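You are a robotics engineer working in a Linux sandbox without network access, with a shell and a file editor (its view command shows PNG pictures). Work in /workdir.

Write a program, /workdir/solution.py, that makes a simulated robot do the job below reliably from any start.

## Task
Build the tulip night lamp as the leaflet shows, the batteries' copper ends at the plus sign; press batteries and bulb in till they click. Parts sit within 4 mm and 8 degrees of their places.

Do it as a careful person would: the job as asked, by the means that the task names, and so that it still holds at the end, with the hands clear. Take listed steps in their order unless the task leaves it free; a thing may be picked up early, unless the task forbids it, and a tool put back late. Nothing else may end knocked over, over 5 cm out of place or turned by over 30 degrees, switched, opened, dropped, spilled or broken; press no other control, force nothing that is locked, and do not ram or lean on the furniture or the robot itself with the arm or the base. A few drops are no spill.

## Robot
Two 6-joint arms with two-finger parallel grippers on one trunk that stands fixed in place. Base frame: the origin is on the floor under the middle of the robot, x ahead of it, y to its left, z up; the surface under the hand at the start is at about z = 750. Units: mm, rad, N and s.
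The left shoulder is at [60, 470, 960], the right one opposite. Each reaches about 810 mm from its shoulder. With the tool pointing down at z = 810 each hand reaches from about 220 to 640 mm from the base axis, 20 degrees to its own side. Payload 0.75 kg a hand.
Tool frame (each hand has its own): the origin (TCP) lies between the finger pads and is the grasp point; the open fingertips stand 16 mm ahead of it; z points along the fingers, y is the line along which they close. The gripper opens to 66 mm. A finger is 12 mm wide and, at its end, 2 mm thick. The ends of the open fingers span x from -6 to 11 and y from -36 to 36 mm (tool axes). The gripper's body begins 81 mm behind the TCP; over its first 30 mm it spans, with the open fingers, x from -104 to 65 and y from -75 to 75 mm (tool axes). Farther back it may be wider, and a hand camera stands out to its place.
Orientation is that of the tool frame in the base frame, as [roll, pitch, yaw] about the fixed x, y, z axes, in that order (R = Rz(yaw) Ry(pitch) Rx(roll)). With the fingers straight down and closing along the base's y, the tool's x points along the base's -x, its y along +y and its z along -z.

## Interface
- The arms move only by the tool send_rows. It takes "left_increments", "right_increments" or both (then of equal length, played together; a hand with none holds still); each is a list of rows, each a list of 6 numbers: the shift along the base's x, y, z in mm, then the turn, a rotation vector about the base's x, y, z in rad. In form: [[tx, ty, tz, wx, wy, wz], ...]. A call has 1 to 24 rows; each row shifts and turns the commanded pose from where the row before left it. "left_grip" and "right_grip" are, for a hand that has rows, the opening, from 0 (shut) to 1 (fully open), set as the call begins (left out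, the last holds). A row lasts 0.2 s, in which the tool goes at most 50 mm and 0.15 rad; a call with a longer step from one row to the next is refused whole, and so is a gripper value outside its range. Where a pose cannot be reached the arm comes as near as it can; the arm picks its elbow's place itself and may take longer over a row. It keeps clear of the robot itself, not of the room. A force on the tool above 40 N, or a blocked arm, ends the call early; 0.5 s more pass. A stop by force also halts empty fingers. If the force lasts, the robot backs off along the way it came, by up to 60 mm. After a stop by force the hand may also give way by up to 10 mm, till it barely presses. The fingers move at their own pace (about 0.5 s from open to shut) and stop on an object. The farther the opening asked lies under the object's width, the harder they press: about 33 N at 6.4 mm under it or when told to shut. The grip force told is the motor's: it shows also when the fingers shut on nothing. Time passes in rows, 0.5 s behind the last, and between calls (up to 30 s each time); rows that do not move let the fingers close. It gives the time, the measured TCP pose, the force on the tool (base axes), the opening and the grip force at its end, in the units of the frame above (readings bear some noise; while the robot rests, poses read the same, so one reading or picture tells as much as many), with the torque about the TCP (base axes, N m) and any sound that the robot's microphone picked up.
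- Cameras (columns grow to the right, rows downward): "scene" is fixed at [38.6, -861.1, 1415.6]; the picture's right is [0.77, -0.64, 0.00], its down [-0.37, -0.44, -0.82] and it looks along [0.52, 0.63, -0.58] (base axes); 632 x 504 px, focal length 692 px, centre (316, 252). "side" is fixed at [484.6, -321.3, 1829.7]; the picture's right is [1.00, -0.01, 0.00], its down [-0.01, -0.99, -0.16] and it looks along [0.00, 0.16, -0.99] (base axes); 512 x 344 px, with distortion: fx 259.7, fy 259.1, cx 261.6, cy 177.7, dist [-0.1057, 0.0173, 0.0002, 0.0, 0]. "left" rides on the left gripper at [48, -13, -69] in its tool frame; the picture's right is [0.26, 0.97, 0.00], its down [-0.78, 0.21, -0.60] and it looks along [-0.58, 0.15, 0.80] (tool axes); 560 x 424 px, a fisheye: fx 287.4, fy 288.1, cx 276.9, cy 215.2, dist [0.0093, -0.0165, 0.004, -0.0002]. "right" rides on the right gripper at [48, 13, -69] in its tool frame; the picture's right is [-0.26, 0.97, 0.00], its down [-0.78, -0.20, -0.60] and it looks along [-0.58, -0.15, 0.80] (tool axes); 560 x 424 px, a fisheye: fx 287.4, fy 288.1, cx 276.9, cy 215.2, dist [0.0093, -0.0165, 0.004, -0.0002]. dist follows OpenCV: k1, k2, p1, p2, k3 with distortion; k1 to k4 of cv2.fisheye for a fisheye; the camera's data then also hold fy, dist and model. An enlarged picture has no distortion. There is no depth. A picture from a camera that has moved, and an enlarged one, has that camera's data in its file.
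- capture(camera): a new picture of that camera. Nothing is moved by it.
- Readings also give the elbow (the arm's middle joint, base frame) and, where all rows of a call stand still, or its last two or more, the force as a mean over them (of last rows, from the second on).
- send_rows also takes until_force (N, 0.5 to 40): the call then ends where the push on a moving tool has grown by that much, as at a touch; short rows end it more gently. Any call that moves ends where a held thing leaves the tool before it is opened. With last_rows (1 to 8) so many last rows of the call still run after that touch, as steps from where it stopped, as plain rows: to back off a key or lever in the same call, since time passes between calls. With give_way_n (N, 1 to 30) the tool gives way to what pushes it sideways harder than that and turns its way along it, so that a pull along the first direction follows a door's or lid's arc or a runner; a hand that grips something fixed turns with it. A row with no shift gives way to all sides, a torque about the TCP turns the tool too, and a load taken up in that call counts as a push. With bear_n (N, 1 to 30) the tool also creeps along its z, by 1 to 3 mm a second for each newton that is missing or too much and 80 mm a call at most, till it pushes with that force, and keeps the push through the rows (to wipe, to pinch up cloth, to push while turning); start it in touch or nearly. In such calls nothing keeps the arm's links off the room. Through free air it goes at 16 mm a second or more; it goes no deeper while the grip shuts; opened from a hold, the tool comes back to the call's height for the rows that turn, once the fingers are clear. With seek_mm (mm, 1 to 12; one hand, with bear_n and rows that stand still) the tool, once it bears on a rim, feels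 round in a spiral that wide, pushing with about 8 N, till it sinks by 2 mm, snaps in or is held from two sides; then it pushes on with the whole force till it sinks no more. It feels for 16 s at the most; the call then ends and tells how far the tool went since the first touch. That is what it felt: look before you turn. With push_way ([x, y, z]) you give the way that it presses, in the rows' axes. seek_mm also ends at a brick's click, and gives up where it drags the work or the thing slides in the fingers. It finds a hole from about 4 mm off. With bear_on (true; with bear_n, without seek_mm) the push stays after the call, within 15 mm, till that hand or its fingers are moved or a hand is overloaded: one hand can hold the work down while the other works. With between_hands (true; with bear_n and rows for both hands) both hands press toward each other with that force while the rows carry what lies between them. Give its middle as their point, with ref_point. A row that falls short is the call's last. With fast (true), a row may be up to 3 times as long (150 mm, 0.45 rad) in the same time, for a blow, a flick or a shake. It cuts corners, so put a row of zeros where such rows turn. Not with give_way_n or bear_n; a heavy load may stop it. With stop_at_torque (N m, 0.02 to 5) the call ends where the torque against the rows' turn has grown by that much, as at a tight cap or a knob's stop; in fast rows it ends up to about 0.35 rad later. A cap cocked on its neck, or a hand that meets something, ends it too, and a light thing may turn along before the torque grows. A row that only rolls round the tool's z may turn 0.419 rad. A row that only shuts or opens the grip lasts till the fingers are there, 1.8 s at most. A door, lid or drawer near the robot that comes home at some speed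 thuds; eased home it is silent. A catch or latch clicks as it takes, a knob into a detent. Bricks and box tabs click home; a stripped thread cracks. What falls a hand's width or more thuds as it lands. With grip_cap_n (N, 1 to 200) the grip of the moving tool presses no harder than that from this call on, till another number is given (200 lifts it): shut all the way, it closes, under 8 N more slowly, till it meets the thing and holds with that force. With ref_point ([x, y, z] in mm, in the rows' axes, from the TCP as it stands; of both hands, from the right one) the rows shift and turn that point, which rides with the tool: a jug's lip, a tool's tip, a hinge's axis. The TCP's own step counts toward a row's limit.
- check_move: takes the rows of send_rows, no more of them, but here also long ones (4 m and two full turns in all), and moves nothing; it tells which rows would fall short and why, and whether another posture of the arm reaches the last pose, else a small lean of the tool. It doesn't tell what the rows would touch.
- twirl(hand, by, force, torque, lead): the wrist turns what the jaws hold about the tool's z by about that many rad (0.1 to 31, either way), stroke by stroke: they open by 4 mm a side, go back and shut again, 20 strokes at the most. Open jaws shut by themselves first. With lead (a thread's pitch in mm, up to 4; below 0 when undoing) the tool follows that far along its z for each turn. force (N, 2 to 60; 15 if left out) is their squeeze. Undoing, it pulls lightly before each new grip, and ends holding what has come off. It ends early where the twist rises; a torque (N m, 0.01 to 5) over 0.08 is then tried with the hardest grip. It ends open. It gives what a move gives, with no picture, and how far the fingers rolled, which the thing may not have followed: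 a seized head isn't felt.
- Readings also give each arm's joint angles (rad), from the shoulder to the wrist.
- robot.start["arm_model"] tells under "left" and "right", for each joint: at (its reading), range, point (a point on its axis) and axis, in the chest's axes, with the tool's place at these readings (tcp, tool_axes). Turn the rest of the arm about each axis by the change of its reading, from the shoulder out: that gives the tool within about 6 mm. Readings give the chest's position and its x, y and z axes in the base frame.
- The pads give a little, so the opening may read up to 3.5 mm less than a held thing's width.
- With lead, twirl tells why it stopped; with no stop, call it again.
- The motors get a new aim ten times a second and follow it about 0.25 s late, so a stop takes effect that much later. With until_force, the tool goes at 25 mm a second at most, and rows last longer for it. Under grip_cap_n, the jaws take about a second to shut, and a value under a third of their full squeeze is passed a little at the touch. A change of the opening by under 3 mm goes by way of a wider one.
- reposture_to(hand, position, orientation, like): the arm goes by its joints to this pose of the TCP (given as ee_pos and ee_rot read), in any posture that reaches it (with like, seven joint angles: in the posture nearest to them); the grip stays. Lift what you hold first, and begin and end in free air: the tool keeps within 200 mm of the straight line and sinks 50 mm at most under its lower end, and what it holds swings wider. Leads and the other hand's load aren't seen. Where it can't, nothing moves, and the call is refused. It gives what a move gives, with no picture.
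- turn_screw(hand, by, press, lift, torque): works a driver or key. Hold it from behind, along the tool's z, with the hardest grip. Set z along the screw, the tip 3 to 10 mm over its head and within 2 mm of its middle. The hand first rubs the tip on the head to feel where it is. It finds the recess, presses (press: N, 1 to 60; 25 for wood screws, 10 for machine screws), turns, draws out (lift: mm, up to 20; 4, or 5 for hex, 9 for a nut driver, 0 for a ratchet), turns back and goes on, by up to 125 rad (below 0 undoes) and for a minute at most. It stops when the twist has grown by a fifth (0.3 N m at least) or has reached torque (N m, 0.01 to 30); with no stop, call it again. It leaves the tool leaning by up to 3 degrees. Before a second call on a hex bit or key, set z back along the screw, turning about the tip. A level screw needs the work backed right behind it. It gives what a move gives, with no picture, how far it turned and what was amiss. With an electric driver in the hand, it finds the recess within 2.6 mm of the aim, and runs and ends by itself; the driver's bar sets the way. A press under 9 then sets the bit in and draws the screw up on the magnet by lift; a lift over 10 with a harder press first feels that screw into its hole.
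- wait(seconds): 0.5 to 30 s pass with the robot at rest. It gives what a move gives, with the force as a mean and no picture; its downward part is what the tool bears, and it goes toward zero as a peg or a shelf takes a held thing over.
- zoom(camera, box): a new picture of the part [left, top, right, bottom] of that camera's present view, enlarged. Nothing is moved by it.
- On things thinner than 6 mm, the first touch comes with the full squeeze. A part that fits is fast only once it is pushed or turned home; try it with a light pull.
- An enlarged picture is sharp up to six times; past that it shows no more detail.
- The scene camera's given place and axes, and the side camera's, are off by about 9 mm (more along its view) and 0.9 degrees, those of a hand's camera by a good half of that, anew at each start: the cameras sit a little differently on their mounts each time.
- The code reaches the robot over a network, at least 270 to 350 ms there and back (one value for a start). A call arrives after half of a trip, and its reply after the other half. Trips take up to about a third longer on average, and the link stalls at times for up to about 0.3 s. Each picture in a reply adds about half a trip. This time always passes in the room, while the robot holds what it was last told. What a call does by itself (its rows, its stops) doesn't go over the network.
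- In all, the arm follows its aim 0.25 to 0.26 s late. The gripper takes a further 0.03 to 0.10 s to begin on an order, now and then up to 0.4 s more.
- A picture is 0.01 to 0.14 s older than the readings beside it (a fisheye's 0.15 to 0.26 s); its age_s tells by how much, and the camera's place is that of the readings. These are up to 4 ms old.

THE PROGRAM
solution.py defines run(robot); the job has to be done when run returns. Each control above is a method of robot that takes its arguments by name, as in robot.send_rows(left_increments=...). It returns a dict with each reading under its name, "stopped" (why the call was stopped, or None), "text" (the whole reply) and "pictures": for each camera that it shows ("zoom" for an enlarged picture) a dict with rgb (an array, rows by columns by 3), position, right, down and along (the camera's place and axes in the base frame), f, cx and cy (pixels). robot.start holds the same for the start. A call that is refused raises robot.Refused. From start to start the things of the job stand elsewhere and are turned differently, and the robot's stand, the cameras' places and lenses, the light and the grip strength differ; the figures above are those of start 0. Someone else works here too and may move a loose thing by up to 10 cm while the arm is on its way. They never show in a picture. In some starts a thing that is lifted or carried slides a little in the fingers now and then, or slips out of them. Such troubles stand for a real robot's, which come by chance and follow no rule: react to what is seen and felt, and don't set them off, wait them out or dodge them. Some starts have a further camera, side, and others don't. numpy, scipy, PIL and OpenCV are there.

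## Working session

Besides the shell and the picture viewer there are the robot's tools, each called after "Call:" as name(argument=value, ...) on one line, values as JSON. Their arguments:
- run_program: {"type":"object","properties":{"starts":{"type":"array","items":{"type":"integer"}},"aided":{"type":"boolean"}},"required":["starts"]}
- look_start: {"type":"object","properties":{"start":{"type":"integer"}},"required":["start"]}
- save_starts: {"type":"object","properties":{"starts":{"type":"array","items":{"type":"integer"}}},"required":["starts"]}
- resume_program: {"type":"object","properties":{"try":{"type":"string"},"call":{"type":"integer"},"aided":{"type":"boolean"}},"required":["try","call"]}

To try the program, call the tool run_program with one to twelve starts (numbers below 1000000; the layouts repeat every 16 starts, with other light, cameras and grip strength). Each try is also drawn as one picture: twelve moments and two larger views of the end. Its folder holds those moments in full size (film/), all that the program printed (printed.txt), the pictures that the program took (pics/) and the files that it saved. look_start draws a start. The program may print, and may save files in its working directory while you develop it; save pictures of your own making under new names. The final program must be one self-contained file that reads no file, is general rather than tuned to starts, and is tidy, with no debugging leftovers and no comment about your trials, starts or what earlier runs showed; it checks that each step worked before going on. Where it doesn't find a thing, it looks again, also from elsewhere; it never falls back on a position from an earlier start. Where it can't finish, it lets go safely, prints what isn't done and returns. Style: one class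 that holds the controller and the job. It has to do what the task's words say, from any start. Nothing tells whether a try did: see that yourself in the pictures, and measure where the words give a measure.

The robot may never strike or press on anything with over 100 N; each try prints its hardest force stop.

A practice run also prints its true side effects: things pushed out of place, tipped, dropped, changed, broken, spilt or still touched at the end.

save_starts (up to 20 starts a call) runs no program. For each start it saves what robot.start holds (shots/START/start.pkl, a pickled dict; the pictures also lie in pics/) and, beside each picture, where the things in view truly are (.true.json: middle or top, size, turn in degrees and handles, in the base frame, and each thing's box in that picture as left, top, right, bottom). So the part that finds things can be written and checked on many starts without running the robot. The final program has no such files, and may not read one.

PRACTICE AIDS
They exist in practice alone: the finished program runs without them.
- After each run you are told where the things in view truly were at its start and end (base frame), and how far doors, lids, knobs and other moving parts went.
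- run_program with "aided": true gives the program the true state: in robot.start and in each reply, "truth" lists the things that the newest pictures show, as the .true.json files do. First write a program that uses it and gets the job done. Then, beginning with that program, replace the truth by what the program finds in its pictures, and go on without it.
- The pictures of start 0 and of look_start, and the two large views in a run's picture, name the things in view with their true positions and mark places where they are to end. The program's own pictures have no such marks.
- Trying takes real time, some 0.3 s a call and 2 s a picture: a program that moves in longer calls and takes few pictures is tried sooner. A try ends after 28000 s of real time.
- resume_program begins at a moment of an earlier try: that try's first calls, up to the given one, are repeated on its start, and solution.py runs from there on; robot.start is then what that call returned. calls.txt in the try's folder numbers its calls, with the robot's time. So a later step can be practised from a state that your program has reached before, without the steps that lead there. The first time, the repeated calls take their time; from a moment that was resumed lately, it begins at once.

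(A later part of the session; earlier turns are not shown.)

Call:
run_program(starts=[123,124,125,127,129,131,132,133,134,135,137,138], aided=true)

```text
start 123: the program ran to its end; ended at 821 s after 446 calls; force stops 0; side effects: none; picture: runs/032_start123/film.png
truly, at the start (base frame, mm): wooden lamp foot middle [332.0, -251.0, 771.0], turned -3.0 degrees; green moss deck middle [321.0, -408.0, 770.0], turned 105.0 degrees; pink chenille tulip middle [377.0, 48.0, 810.0], turned -88.0 degrees; pink chenille tulip middle [379.0, -27.0, 810.0], turned -88.0 degrees; pink chenille tulip middle [382.0, -102.0, 810.0], turned -88.0 degrees; clear dome middle [426.0, -650.0, 842.0], turned -88.0 degrees; pink bow ring middle [452.0, -308.0, 757.0], turned -95.0 degrees; teal battery middle [513.0, -89.0, 757.0], turned 59.0 degrees; teal battery middle [464.0, -219.0, 757.0], turned -159.0 degrees; plug-in bulb middle [480.0, -156.0, 757.0], turned 36.0 degrees; tulip board middle [337.0, -28.0, 764.0], turned -88.0 degrees; dome board middle [375.0, -544.0, 754.0], turned -98.0 degrees; green floral tape roll middle [510.0, 245.0, 756.0], turned -90.0 degrees; night lamp leaflet middle [686.0, -160.0, 926.0], turned -87.0 degrees
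truly, at the end (base frame, mm): wooden lamp foot middle [332.0, -251.0, 771.0], turned -3.0 degrees; green moss deck middle [321.0, -408.0, 770.0], turned 105.0 degrees; pink chenille tulip middle [377.0, 48.0, 810.0], turned -88.0 degrees; pink chenille tulip middle [379.0, -27.0, 810.0], turned -88.0 degrees; pink chenille tulip middle [382.0, -102.0, 810.0], turned -88.0 degrees; clear dome middle [426.0, -650.0, 842.0], turned -88.0 degrees; pink bow ring middle [415.0, -313.0, 757.0], turned -101.0 degrees; teal battery middle [513.0, -89.0, 757.0], turned 59.0 degrees; teal battery middle [464.0, -219.0, 757.0], turned -159.0 degrees; plug-in bulb middle [480.0, -156.0, 757.0], turned 36.0 degrees; dome board middle [375.0, -544.0, 754.0], turned -98.0 degrees; spare glue stick middle [475.0, 370.0, 753.0], turned -86.0 degrees; pliers middle [548.0, 348.0, 758.0], turned -80.0 degrees; green floral tape roll middle [510.0, 245.0, 756.0], turned -90.0 degrees

start 124: the program ran to its end; ended at 894 s after 461 calls; force stops 0; side effects: none; picture: runs/032_start124/film.png
truly, at the start (base frame, mm): wooden lamp foot middle [478.0, -242.0, 771.0], turned -43.0 degrees; green moss deck middle [439.0, -491.0, 770.0], turned -1.0 degrees; pink chenille tulip middle [347.0, 82.0, 810.0], turned -80.0 degrees; pink chenille tulip middle [361.0, 9.0, 810.0], turned -80.0 degrees; pink chenille tulip middle [374.0, -65.0, 810.0], turned -80.0 degrees; clear dome middle [286.0, -589.0, 842.0], turned 75.0 degrees; pink bow ring middle [335.0, -176.0, 757.0], turned 162.0 degrees; teal battery middle [307.0, -61.0, 765.0], turned -164.0 degrees; teal battery middle [290.0, -343.0, 757.0], turned -134.0 degrees; plug-in bulb middle [333.0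, -243.0, 757.0], turned 68.0 degrees; tulip board middle [319.0, 1.0, 764.0], turned -80.0 degrees; dome board middle [355.0, -546.0, 754.0], turned -94.0 degrees; green floral tape roll middle [510.0, 245.0, 756.0], turned -90.0 degrees
truly, at the end (base frame, mm): wooden lamp foot middle [478.0, -242.0, 771.0], turned -43.0 degrees; green moss deck middle [439.0, -491.0, 770.0], turned -1.0 degrees; pink chenille tulip middle [347.0, 82.0, 810.0], turned -80.0 degrees; pink chenille tulip middle [361.0, 9.0, 810.0], turned -80.0 degrees; pink chenille tulip middle [374.0, -65.0, 810.0], turned -80.0 degrees; clear dome middle [286.0, -589.0, 842.0], turned 75.0 degrees; pink bow ring middle [324.0, -178.0, 757.0], turned 162.0 degrees; teal battery middle [307.0, -61.0, 765.0], turned -164.0 degrees; teal battery middle [290.0, -343.0, 757.0], turned -134.0 degrees; plug-in bulb middle [333.0, -243.0, 757.0], turned 68.0 degrees; dome board middle [355.0, -546.0, 754.0], turned -94.0 degrees; spare glue stick middle [475.0, 370.0, 753.0], turned -86.0 degrees; pliers middle [548.0, 348.0, 758.0], turned -80.0 degrees; green floral tape roll middle [510.0, 245.0, 756.0], turned -90.0 degrees

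start 125: the program ran to its end; ended at 784 s after 409 calls; force stops 0; side effects: none; picture: runs/032_start125/film.png
truly, at the start (base frame, mm): wooden lamp foot middle [438.0, -123.0, 771.0], turned -96.0 degrees; green moss deck middle [330.0, -308.0, 770.0], turned 140.0 degrees; pink chenille tulip middle [342.0, 237.0, 810.0], turned -87.0 degrees; pink chenille tulip middle [346.0, 162.0, 810.0], turned -87.0 degrees; pink chenille tulip middle [350.0, 87.0, 810.0], turned -87.0 degrees; clear dome middle [514.0, -314.0, 839.0], turned 177.0 degrees; pink bow ring middle [254.0, -22.0, 757.0], turned 13.0 degrees; teal battery middle [356.0, -15.0, 757.0], turned -37.0 degrees; teal battery middle [286.0, 211.0, 765.0], turned -163.0 degrees; plug-in bulb middle [397.0, 122.0, 761.0], turned -49.0 degrees; tulip board middle [303.0, 160.0, 764.0], turned -87.0 degrees; green floral tape roll middle [510.0, 395.0, 756.0], turned -90.0 degrees; dome board middle [386.0, -399.0, 754.0], turned -93.0 degrees; night lamp leaflet middle [732.0, 8.0, 926.0], turned -87.0 degrees
truly, at the end (base frame, mm): wooden lamp foot middle [438.0, -123.0, 771.0], turned -96.0 degrees; green moss deck middle [330.0, -308.0, 770.0], turned 140.0 degrees; pink chenille tulip middle [342.0, 237.0, 810.0], turned -87.0 degrees; pink chenille tulip middle [346.0, 162.0, 810.0], turned -87.0 degrees; pink chenille tulip middle [350.0, 87.0, 810.0], turned -87.0 degrees; clear dome middle [514.0, -314.0, 839.0], turned 177.0 degrees; pink bow ring middle [248.0, -25.0, 757.0], turned 16.0 degrees; teal battery middle [356.0, -15.0, 757.0], turned -37.0 degrees; teal battery middle [286.0, 211.0, 765.0], turned -163.0 degrees; plug-in bulb middle [397.0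, 122.0, 761.0], turned -49.0 degrees; dome board middle [386.0, -399.0, 754.0], turned -93.0 degrees; spare glue stick middle [475.0, 520.0, 753.0], turned -86.0 degrees; green floral tape roll middle [510.0, 395.0, 756.0], turned -90.0 degrees; pliers middle [548.0, 498.0, 758.0], turned -80.0 degrees; tulip board middle [303.0, 160.0, 764.0], turned -87.0 degrees

start 127: the program ran to its end; ended at 794 s after 408 calls; force stops 0; side effects: none; picture: runs/032_start127/film.png
truly, at the start (base frame, mm): wooden lamp foot middle [344.0, -154.0, 771.0], turned 89.0 degrees; green moss deck middle [404.0, -367.0, 770.0], turned -83.0 degrees; pink chenille tulip middle [428.0, 165.0, 810.0], turned -90.0 degrees; pink chenille tulip middle [428.0, 90.0, 810.0], turned -90.0 degrees; pink chenille tulip middle [428.0, 15.0, 810.0], turned -90.0 degrees; clear dome middle [373.0, -506.0, 842.0], turned 87.0 degrees; pink bow ring middle [519.0, -101.0, 757.0], turned -39.0 degrees; teal battery middle [522.0, 60.0, 757.0], turned 67.0 degrees; teal battery middle [445.0, 246.0, 757.0], turned -138.0 degrees; plug-in bulb middle [416.0, 251.0, 757.0], turned -67.0 degrees; tulip board middle [385.0, 90.0, 764.0], turned -90.0 degrees; dome board middle [413.0, -445.0, 754.0], turned -83.0 degrees; green floral tape roll middle [560.0, 345.0, 756.0], turned -90.0 degrees; night lamp leaflet middle [727.0, -39.0, 926.0], turned -89.0 degrees
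truly, at the end (base frame, mm): wooden lamp foot middle [344.0, -154.0, 771.0], turned 89.0 degrees; green moss deck middle [404.0, -367.0, 770.0], turned -83.0 degrees; pink chenille tulip middle [428.0, 165.0, 810.0], turned -90.0 degrees; pink chenille tulip middle [428.0, 90.0, 810.0], turned -90.0 degrees; pink chenille tulip middle [428.0, 15.0, 810.0], turned -90.0 degrees; clear dome middle [373.0, -506.0, 842.0], turned 87.0 degrees; pink bow ring middle [512.0, -104.0, 757.0], turned -46.0 degrees; teal battery middle [522.0, 60.0, 757.0], turned 67.0 degrees; teal battery middle [445.0, 246.0, 757.0], turned -138.0 degrees; plug-in bulb middle [416.0, 251.0, 757.0], turned -67.0 degrees; dome board middle [413.0, -445.0, 754.0], turned -83.0 degrees; spare glue stick middle [525.0, 470.0, 753.0], turned -86.0 degrees; green floral tape roll middle [560.0, 345.0, 756.0], turned -90.0 degrees; pliers middle [598.0, 448.0, 758.0], turned -80.0 degrees

start 129: the program ran to its end; ended at 802 s after 413 calls; force stops 0; side effects: none; picture: runs/032_start129/film.png
truly, at the start (base frame, mm): wooden lamp foot middle [492.0, -62.0, 771.0], turned 180.0 degrees; green moss deck middle [331.0, -147.0, 770.0], turned -23.0 degrees; pink chenille tulip middle [378.0, 215.0, 810.0], turned -90.0 degrees; pink chenille tulip middle [378.0, 140.0, 810.0], turned -90.0 degrees; pink chenille tulip middle [378.0, 65.0, 810.0], turned -90.0 degrees; clear dome middle [395.0, -330.0, 842.0], turned 0.0 degrees; pink bow ring middle [330.0, -39.0, 757.0], turned -3.0 degrees; teal battery middle [255.0, 229.0, 765.0], turned -150.0 degrees; teal battery middle [228.0, 53.0, 757.0], turned 73.0 degrees; plug-in bulb middle [392.0, 315.0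, 757.0], turned -56.0 degrees; dome board middle [314.0, -268.0, 754.0], turned -89.0 degrees; tulip board middle [335.0, 140.0, 764.0], turned -90.0 degrees; night lamp leaflet middle [710.0, 15.0, 926.0], turned -90.0 degrees; lilac pipe cleaner middle [762.0, -214.0, 778.0]; lilac pipe cleaner middle [762.0, -211.0, 768.0]; lilac pipe cleaner middle [766.0, -209.0, 774.0]
truly, at the end (base frame, mm): wooden lamp foot middle [492.0, -62.0, 771.0], turned 180.0 degrees; green moss deck middle [331.0, -147.0, 770.0], turned -23.0 degrees; pink chenille tulip middle [378.0, 215.0, 810.0], turned -90.0 degrees; pink chenille tulip middle [378.0, 140.0, 810.0], turned -90.0 degrees; pink chenille tulip middle [378.0, 65.0, 810.0], turned -90.0 degrees; clear dome middle [395.0, -330.0, 842.0], turned 0.0 degrees; pink bow ring middle [312.0, -49.0, 757.0], turned 5.0 degrees; teal battery middle [255.0, 229.0, 765.0], turned -150.0 degrees; teal battery middle [228.0, 53.0, 757.0], turned 73.0 degrees; plug-in bulb middle [392.0, 315.0, 757.0], turned -56.0 degrees; dome board middle [314.0, -268.0, 754.0], turned -89.0 degrees; spare glue stick middle [475.0, 520.0, 753.0], turned -86.0 degrees; green floral tape roll middle [510.0, 395.0, 756.0], turned -90.0 degrees; pliers middle [548.0, 498.0, 758.0], turned -80.0 degrees; tulip board middle [335.0, 140.0, 764.0], turned -90.0 degrees

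start 131: the program ran to its end; ended at 854 s after 446 calls; force stops 0; side effects: none; picture: runs/032_start131/film.png
truly, at the start (base frame, mm): wooden lamp foot middle [314.0, -198.0, 771.0], turned 130.0 degrees; green moss deck middle [379.0, -483.0, 770.0], turned -87.0 degrees; pink chenille tulip middle [365.0, 118.0, 810.0], turned -94.0 degrees; pink chenille tulip middle [360.0, 43.0, 810.0], turned -94.0 degrees; pink chenille tulip middle [355.0, -32.0, 810.0], turned -94.0 degrees; clear dome middle [539.0, -327.0, 834.0], turned -15.0 degrees; pink bow ring middle [504.0, -23.0, 757.0], turned 175.0 degrees; teal battery middle [444.0, -209.0, 757.0], turned 63.0 degrees; teal battery middle [390.0, 197.0, 757.0], turned 118.0 degrees; plug-in bulb middle [297.0, 10.0, 765.0], turned -7.0 degrees; tulip board middle [317.0, 46.0, 764.0], turned -94.0 degrees; night lamp leaflet middle [710.0, -85.0, 926.0], turned -90.0 degrees; dome board middle [374.0, -490.0, 754.0], turned -99.0 degrees; green floral tape roll middle [510.0, 295.0, 756.0], turned -90.0 degrees
truly, at the end (base frame, mm): wooden lamp foot middle [314.0, -198.0, 771.0], turned 130.0 degrees; green moss deck middle [379.0, -483.0, 770.0], turned -87.0 degrees; pink chenille tulip middle [365.0, 118.0, 810.0], turned -94.0 degrees; pink chenille tulip middle [360.0, 43.0, 810.0], turned -94.0 degrees; pink chenille tulip middle [355.0, -32.0, 810.0], turned -94.0 degrees; clear dome middle [539.0, -327.0, 834.0], turned -15.0 degrees; pink bow ring middle [501.0, -14.0, 757.0], turned 149.0 degrees; teal battery middle [444.0, -209.0, 757.0], turned 63.0 degrees; teal battery middle [390.0, 197.0, 757.0], turned 118.0 degrees; plug-in bulb middle [297.0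, 10.0, 765.0], turned -7.0 degrees; dome board middle [374.0, -490.0, 754.0], turned -99.0 degrees; spare glue stick middle [475.0, 420.0, 753.0], turned -86.0 degrees; pliers middle [548.0, 398.0, 758.0], turned -80.0 degrees; green floral tape roll middle [510.0, 295.0, 756.0], turned -90.0 degrees

start 132: the program ran to its end; ended at 849 s after 463 calls; force stops 0; side effects: none; picture: runs/032_start132/film.png
truly, at the start (base frame, mm): wooden lamp foot middle [292.0, -141.0, 771.0], turned -162.0 degrees; green moss deck middle [282.0, -330.0, 770.0], turned 128.0 degrees; pink chenille tulip middle [356.0, 172.0, 810.0], turned -87.0 degrees; pink chenille tulip middle [360.0, 97.0, 810.0], turned -87.0 degrees; pink chenille tulip middle [364.0, 22.0, 810.0], turned -87.0 degrees; clear dome middle [300.0, -516.0, 842.0], turned -6.0 degrees; pink bow ring middle [480.0, -157.0, 757.0], turned -94.0 degrees; teal battery middle [271.0, 212.0, 765.0], turned 58.0 degrees; teal battery middle [418.0, 82.0, 762.0], turned -11.0 degrees; plug-in bulb middle [286.0, 154.0, 765.0], turned 4.0 degrees; tulip board middle [318.0, 95.0, 764.0], turned -87.0 degrees; dome board middle [317.0, -404.0, 754.0], turned -92.0 degrees; green floral tape roll middle [510.0, 345.0, 756.0], turned -90.0 degrees
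truly, at the end (base frame, mm): wooden lamp foot middle [292.0, -141.0, 771.0], turned -162.0 degrees; green moss deck middle [282.0, -330.0, 770.0], turned 128.0 degrees; pink chenille tulip middle [356.0, 172.0, 810.0], turned -87.0 degrees; pink chenille tulip middle [360.0, 97.0, 810.0], turned -87.0 degrees; pink chenille tulip middle [364.0, 22.0, 810.0], turned -87.0 degrees; clear dome middle [300.0, -516.0, 842.0], turned -6.0 degrees; pink bow ring middle [484.0, -124.0, 757.0], turned -87.0 degrees; teal battery middle [271.0, 212.0, 765.0], turned 58.0 degrees; teal battery middle [418.0, 82.0, 762.0], turned -11.0 degrees; plug-in bulb middle [286.0, 154.0, 765.0], turned 4.0 degrees; dome board middle [317.0, -404.0, 754.0], turned -92.0 degrees; spare glue stick middle [475.0, 470.0, 753.0], turned -86.0 degrees; green floral tape roll middle [510.0, 345.0, 756.0], turned -90.0 degrees; pliers middle [548.0, 448.0, 758.0], turned -80.0 degrees

start 133: the program ran to its end; ended at 762 s after 408 calls; force stops 0; side effects: none; picture: runs/032_start133/film.png
truly, at the start (base frame, mm): wooden lamp foot middle [482.0, -217.0, 771.0], turned 79.0 degrees; green moss deck middle [416.0, -392.0, 770.0], turned 18.0 degrees; pink chenille tulip middle [343.0, 150.0, 810.0], turned -83.0 degrees; pink chenille tulip middle [353.0, 76.0, 810.0], turned -83.0 degrees; pink chenille tulip middle [363.0, 1.0, 810.0], turned -83.0 degrees; clear dome middle [460.0, -567.0, 841.0], turned -18.0 degrees; pink bow ring middle [286.0, -292.0, 757.0], turned -31.0 degrees; teal battery middle [251.0, -169.0, 757.0], turned -81.0 degrees; teal battery middle [412.0, 69.0, 762.0], turned 10.0 degrees; plug-in bulb middle [276.0, 160.0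, 765.0], turned 87.0 degrees; tulip board middle [311.0, 70.0, 764.0], turned -83.0 degrees; dome board middle [357.0, -475.0, 754.0], turned -88.0 degrees; green floral tape roll middle [510.0, 295.0, 756.0], turned -90.0 degrees; night lamp leaflet middle [721.0, -102.0, 926.0], turned -89.0 degrees; pink pipe cleaner flower middle [608.0, 130.0, 769.0], turned -84.0 degrees
truly, at the end (base frame, mm): wooden lamp foot middle [482.0, -217.0, 771.0], turned 79.0 degrees; green moss deck middle [414.0, -397.0, 770.0], turned 19.0 degrees; pink chenille tulip middle [343.0, 150.0, 810.0], turned -83.0 degrees; pink chenille tulip middle [353.0, 76.0, 810.0], turned -83.0 degrees; pink chenille tulip middle [363.0, 1.0, 810.0], turned -83.0 degrees; clear dome middle [463.0, -570.0, 840.0], turned -17.0 degrees; pink bow ring middle [267.0, -314.0, 757.0], turned 1.0 degrees; teal battery middle [251.0, -169.0, 757.0], turned -81.0 degrees; teal battery middle [412.0, 69.0, 762.0], turned 10.0 degrees; plug-in bulb middle [276.0, 160.0, 765.0], turned 87.0 degrees; dome board middle [357.0, -482.0, 754.0], turned -86.0 degrees; spare glue stick middle [475.0, 420.0, 753.0], turned -86.0 degrees; pliers middle [548.0, 398.0, 758.0], turned -80.0 degrees; green floral tape roll middle [510.0, 295.0, 756.0], turned -90.0 degrees

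start 134: the program ran to its end; ended at 773 s after 437 calls; force stops 0; side effects: none; picture: runs/032_start134/film.png
truly, at the start (base frame, mm): wooden lamp foot middle [566.0, -191.0, 771.0], turned -90.0 degrees; green moss deck middle [591.0, -357.0, 767.0], turned -29.0 degrees; pink chenille tulip middle [440.0, 97.0, 810.0], turned -86.0 degrees; pink chenille tulip middle [446.0, 22.0, 810.0], turned -86.0 degrees; pink chenille tulip middle [451.0, -53.0, 810.0], turned -86.0 degrees; clear dome middle [397.0, -516.0, 842.0], turned -95.0 degrees; pink bow ring middle [417.0, -152.0, 757.0], turned 142.0 degrees; teal battery middle [582.0, -16.0, 757.0], turned -71.0 degrees; teal battery middle [423.0, 227.0, 757.0], turned -47.0 degrees; plug-in bulb middle [399.0, 13.0, 765.0], turned -12.0 degrees; tulip board middle [403.0, 19.0, 764.0], turned -86.0 degrees; dome board middle [465.0, -449.0, 754.0], turned -89.0 degrees; night lamp leaflet middle [784.0, -108.0, 926.0], turned -87.0 degrees; green floral tape roll middle [610.0, 295.0, 756.0], turned -90.0 degrees
truly, at the end (base frame, mm): wooden lamp foot middle [566.0, -191.0, 771.0], turned -90.0 degrees; green moss deck middle [591.0, -357.0, 767.0], turned -29.0 degrees; pink chenille tulip middle [440.0, 97.0, 810.0], turned -86.0 degrees; pink chenille tulip middle [446.0, 22.0, 810.0], turned -86.0 degrees; pink chenille tulip middle [451.0, -53.0, 810.0], turned -86.0 degrees; clear dome middle [397.0, -516.0, 842.0], turned -95.0 degrees; pink bow ring middle [350.0, -150.0, 757.0], turned 168.0 degrees; teal battery middle [582.0, -16.0, 757.0], turned -71.0 degrees; teal battery middle [423.0, 227.0, 757.0], turned -47.0 degrees; plug-in bulb middle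 [399.0, 13.0, 765.0], turned -12.0 degrees; dome board middle [465.0, -449.0, 754.0], turned -89.0 degrees; spare glue stick middle [575.0, 420.0, 753.0], turned -86.0 degrees

start 135: the program ran to its end; ended at 802 s after 421 calls; force stops 0; side effects: none; picture: runs/032_start135/film.png
truly, at the start (base frame, mm): wooden lamp foot middle [495.0, -137.0, 771.0], turned -180.0 degrees; green moss deck middle [327.0, -336.0, 770.0], turned -157.0 degrees; pink chenille tulip middle [340.0, 116.0, 810.0], turned -91.0 degrees; pink chenille tulip middle [339.0, 41.0, 810.0], turned -91.0 degrees; pink chenille tulip middle [338.0, -34.0, 810.0], turned -91.0 degrees; clear dome middle [546.0, -305.0, 834.0], turned 91.0 degrees; pink bow ring middle [344.0, -136.0, 757.0], turned 0.0 degrees; teal battery middle [281.0, -6.0, 765.0], turned -91.0 degrees; teal battery middle [384.0, 307.0, 757.0], turned -145.0 degrees; plug-in bulb middle [355.0, -227.0, 761.0], turned 13.0 degrees; tulip board middle [297.0, 41.0, 764.0], turned -91.0 degrees; dome board middle [335.0, -389.0, 754.0], turned -96.0 degrees; green floral tape roll middle [510.0, 345.0, 756.0], turned -90.0 degrees; night lamp leaflet middle [722.0, -42.0, 926.0], turned -89.0 degrees
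truly, at the end (base frame, mm): wooden lamp foot middle [495.0, -137.0, 771.0], turned -180.0 degrees; green moss deck middle [327.0, -336.0, 770.0], turned -157.0 degrees; pink chenille tulip middle [340.0, 116.0, 810.0], turned -91.0 degrees; pink chenille tulip middle [339.0, 41.0, 810.0], turned -91.0 degrees; pink chenille tulip middle [336.0, -32.0, 810.0], turned -90.0 degrees; clear dome middle [546.0, -305.0, 834.0], turned 91.0 degrees; pink bow ring middle [322.0, -169.0, 757.0], turned -32.0 degrees; teal battery middle [281.0, -6.0, 765.0], turned -91.0 degrees; teal battery middle [384.0, 307.0, 757.0], turned -145.0 degrees; plug-in bulb middle [355.0, -227.0, 761.0], turned 13.0 degrees; dome board middle [335.0, -389.0, 754.0], turned -96.0 degrees; spare glue stick middle [475.0, 470.0, 753.0], turned -86.0 degrees; green floral tape roll middle [510.0, 345.0, 756.0], turned -90.0 degrees; pliers middle [548.0, 448.0, 758.0], turned -80.0 degrees

start 137: the program ran to its end; ended at 841 s after 443 calls; force stops 0; side effects: none; picture: runs/032_start137/film.png
truly, at the start (base frame, mm): wooden lamp foot middle [295.0, -169.0, 771.0], turned -87.0 degrees; green moss deck middle [452.0, -253.0, 769.0], turned 168.0 degrees; pink chenille tulip middle [370.0, 171.0, 810.0], turned -91.0 degrees; pink chenille tulip middle [369.0, 96.0, 810.0], turned -91.0 degrees; pink chenille tulip middle [368.0, 21.0, 810.0], turned -91.0 degrees; clear dome middle [383.0, -495.0, 842.0], turned -122.0 degrees; pink bow ring middle [421.0, -58.0, 757.0], turned 166.0 degrees; teal battery middle [266.0, 207.0, 765.0], turned 31.0 degrees; teal battery middle [254.0, -50.0, 757.0], turned 38.0 degrees; plug-in bulb middle [467.0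, 1.0, 757.0], turned 75.0 degrees; tulip board middle [326.0, 96.0, 764.0], turned -91.0 degrees; dome board middle [354.0, -409.0, 754.0], turned -89.0 degrees; green floral tape roll middle [510.0, 345.0, 756.0], turned -90.0 degrees; night lamp leaflet middle [698.0, -47.0, 926.0], turned -92.0 degrees; pink pipe cleaner flower middle [608.0, 180.0, 769.0], turned -84.0 degrees
truly, at the end (base frame, mm): wooden lamp foot middle [295.0, -169.0, 771.0], turned -87.0 degrees; green moss deck middle [452.0, -253.0, 769.0], turned 168.0 degrees; pink chenille tulip middle [370.0, 171.0, 810.0], turned -91.0 degrees; pink chenille tulip middle [369.0, 96.0, 810.0], turned -91.0 degrees; pink chenille tulip middle [368.0, 21.0, 810.0], turned -91.0 degrees; clear dome middle [383.0, -495.0, 842.0], turned -122.0 degrees; pink bow ring middle [359.0, -41.0, 757.0], turned 180.0 degrees; teal battery middle [266.0, 207.0, 765.0], turned 32.0 degrees; teal battery middle [254.0, -50.0, 757.0], turned 38.0 degrees; plug-in bulb middle [467.0, 1.0, 757.0], turned 75.0 degrees; dome board middle [354.0, -409.0, 754.0], turned -89.0 degrees; spare glue stick middle [475.0, 470.0, 753.0], turned -86.0 degrees; green floral tape roll middle [510.0, 345.0, 756.0], turned -90.0 degrees; pliers middle [548.0, 448.0, 758.0], turned -80.0 degrees

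start 138: the program ran to its end; ended at 800 s after 401 calls; force stops 0; side effects: none; picture: runs/032_start138/film.png
truly, at the start (base frame, mm): wooden lamp foot middle [585.0, -230.0, 771.0], turned -99.0 degrees; green moss deck middle [410.0, -416.0, 770.0], turned 80.0 degrees; pink chenille tulip middle [478.0, 65.0, 810.0], turned -90.0 degrees; pink chenille tulip middle [478.0, -10.0, 810.0], turned -90.0 degrees; pink chenille tulip middle [478.0, -85.0, 810.0], turned -90.0 degrees; clear dome middle [582.0, -571.0, 840.0], turned 101.0 degrees; pink bow ring middle [374.0, 137.0, 757.0], turned 67.0 degrees; teal battery middle [557.0, 21.0, 757.0], turned -94.0 degrees; teal battery middle [389.0, -199.0, 757.0], turned 72.0 degrees; plug-in bulb middle [433.0, -252.0, 757.0], turned 0.0 degrees; tulip board middle [435.0, -10.0, 764.0], turned -90.0 degrees; dome board middle [472.0, -499.0, 754.0], turned -87.0 degrees; green floral tape roll middle [610.0, 245.0, 756.0], turned -90.0 degrees; spare glue stick middle [575.0, 370.0, 753.0], turned -86.0 degrees
truly, at the end (base frame, mm): wooden lamp foot middle [585.0, -230.0, 771.0], turned -99.0 degrees; green moss deck middle [410.0, -416.0, 770.0], turned 80.0 degrees; pink chenille tulip middle [478.0, 65.0, 810.0], turned -90.0 degrees; pink chenille tulip middle [478.0, -10.0, 810.0], turned -90.0 degrees; pink chenille tulip middle [478.0, -85.0, 810.0], turned -90.0 degrees; clear dome middle [582.0, -571.0, 840.0], turned 101.0 degrees; pink bow ring middle [401.0, 139.0, 757.0], turned 51.0 degrees; teal battery middle [557.0, 21.0, 757.0], turned -94.0 degrees; teal battery middle [389.0, -199.0, 757.0], turned 72.0 degrees; plug-in bulb middle [433.0,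 -252.0, 757.0], turned 0.0 degrees; dome board middle [472.0, -499.0, 754.0], turned -87.0 degrees; spare glue stick middle [575.0, 370.0, 753.0], turned -86.0 degrees
```

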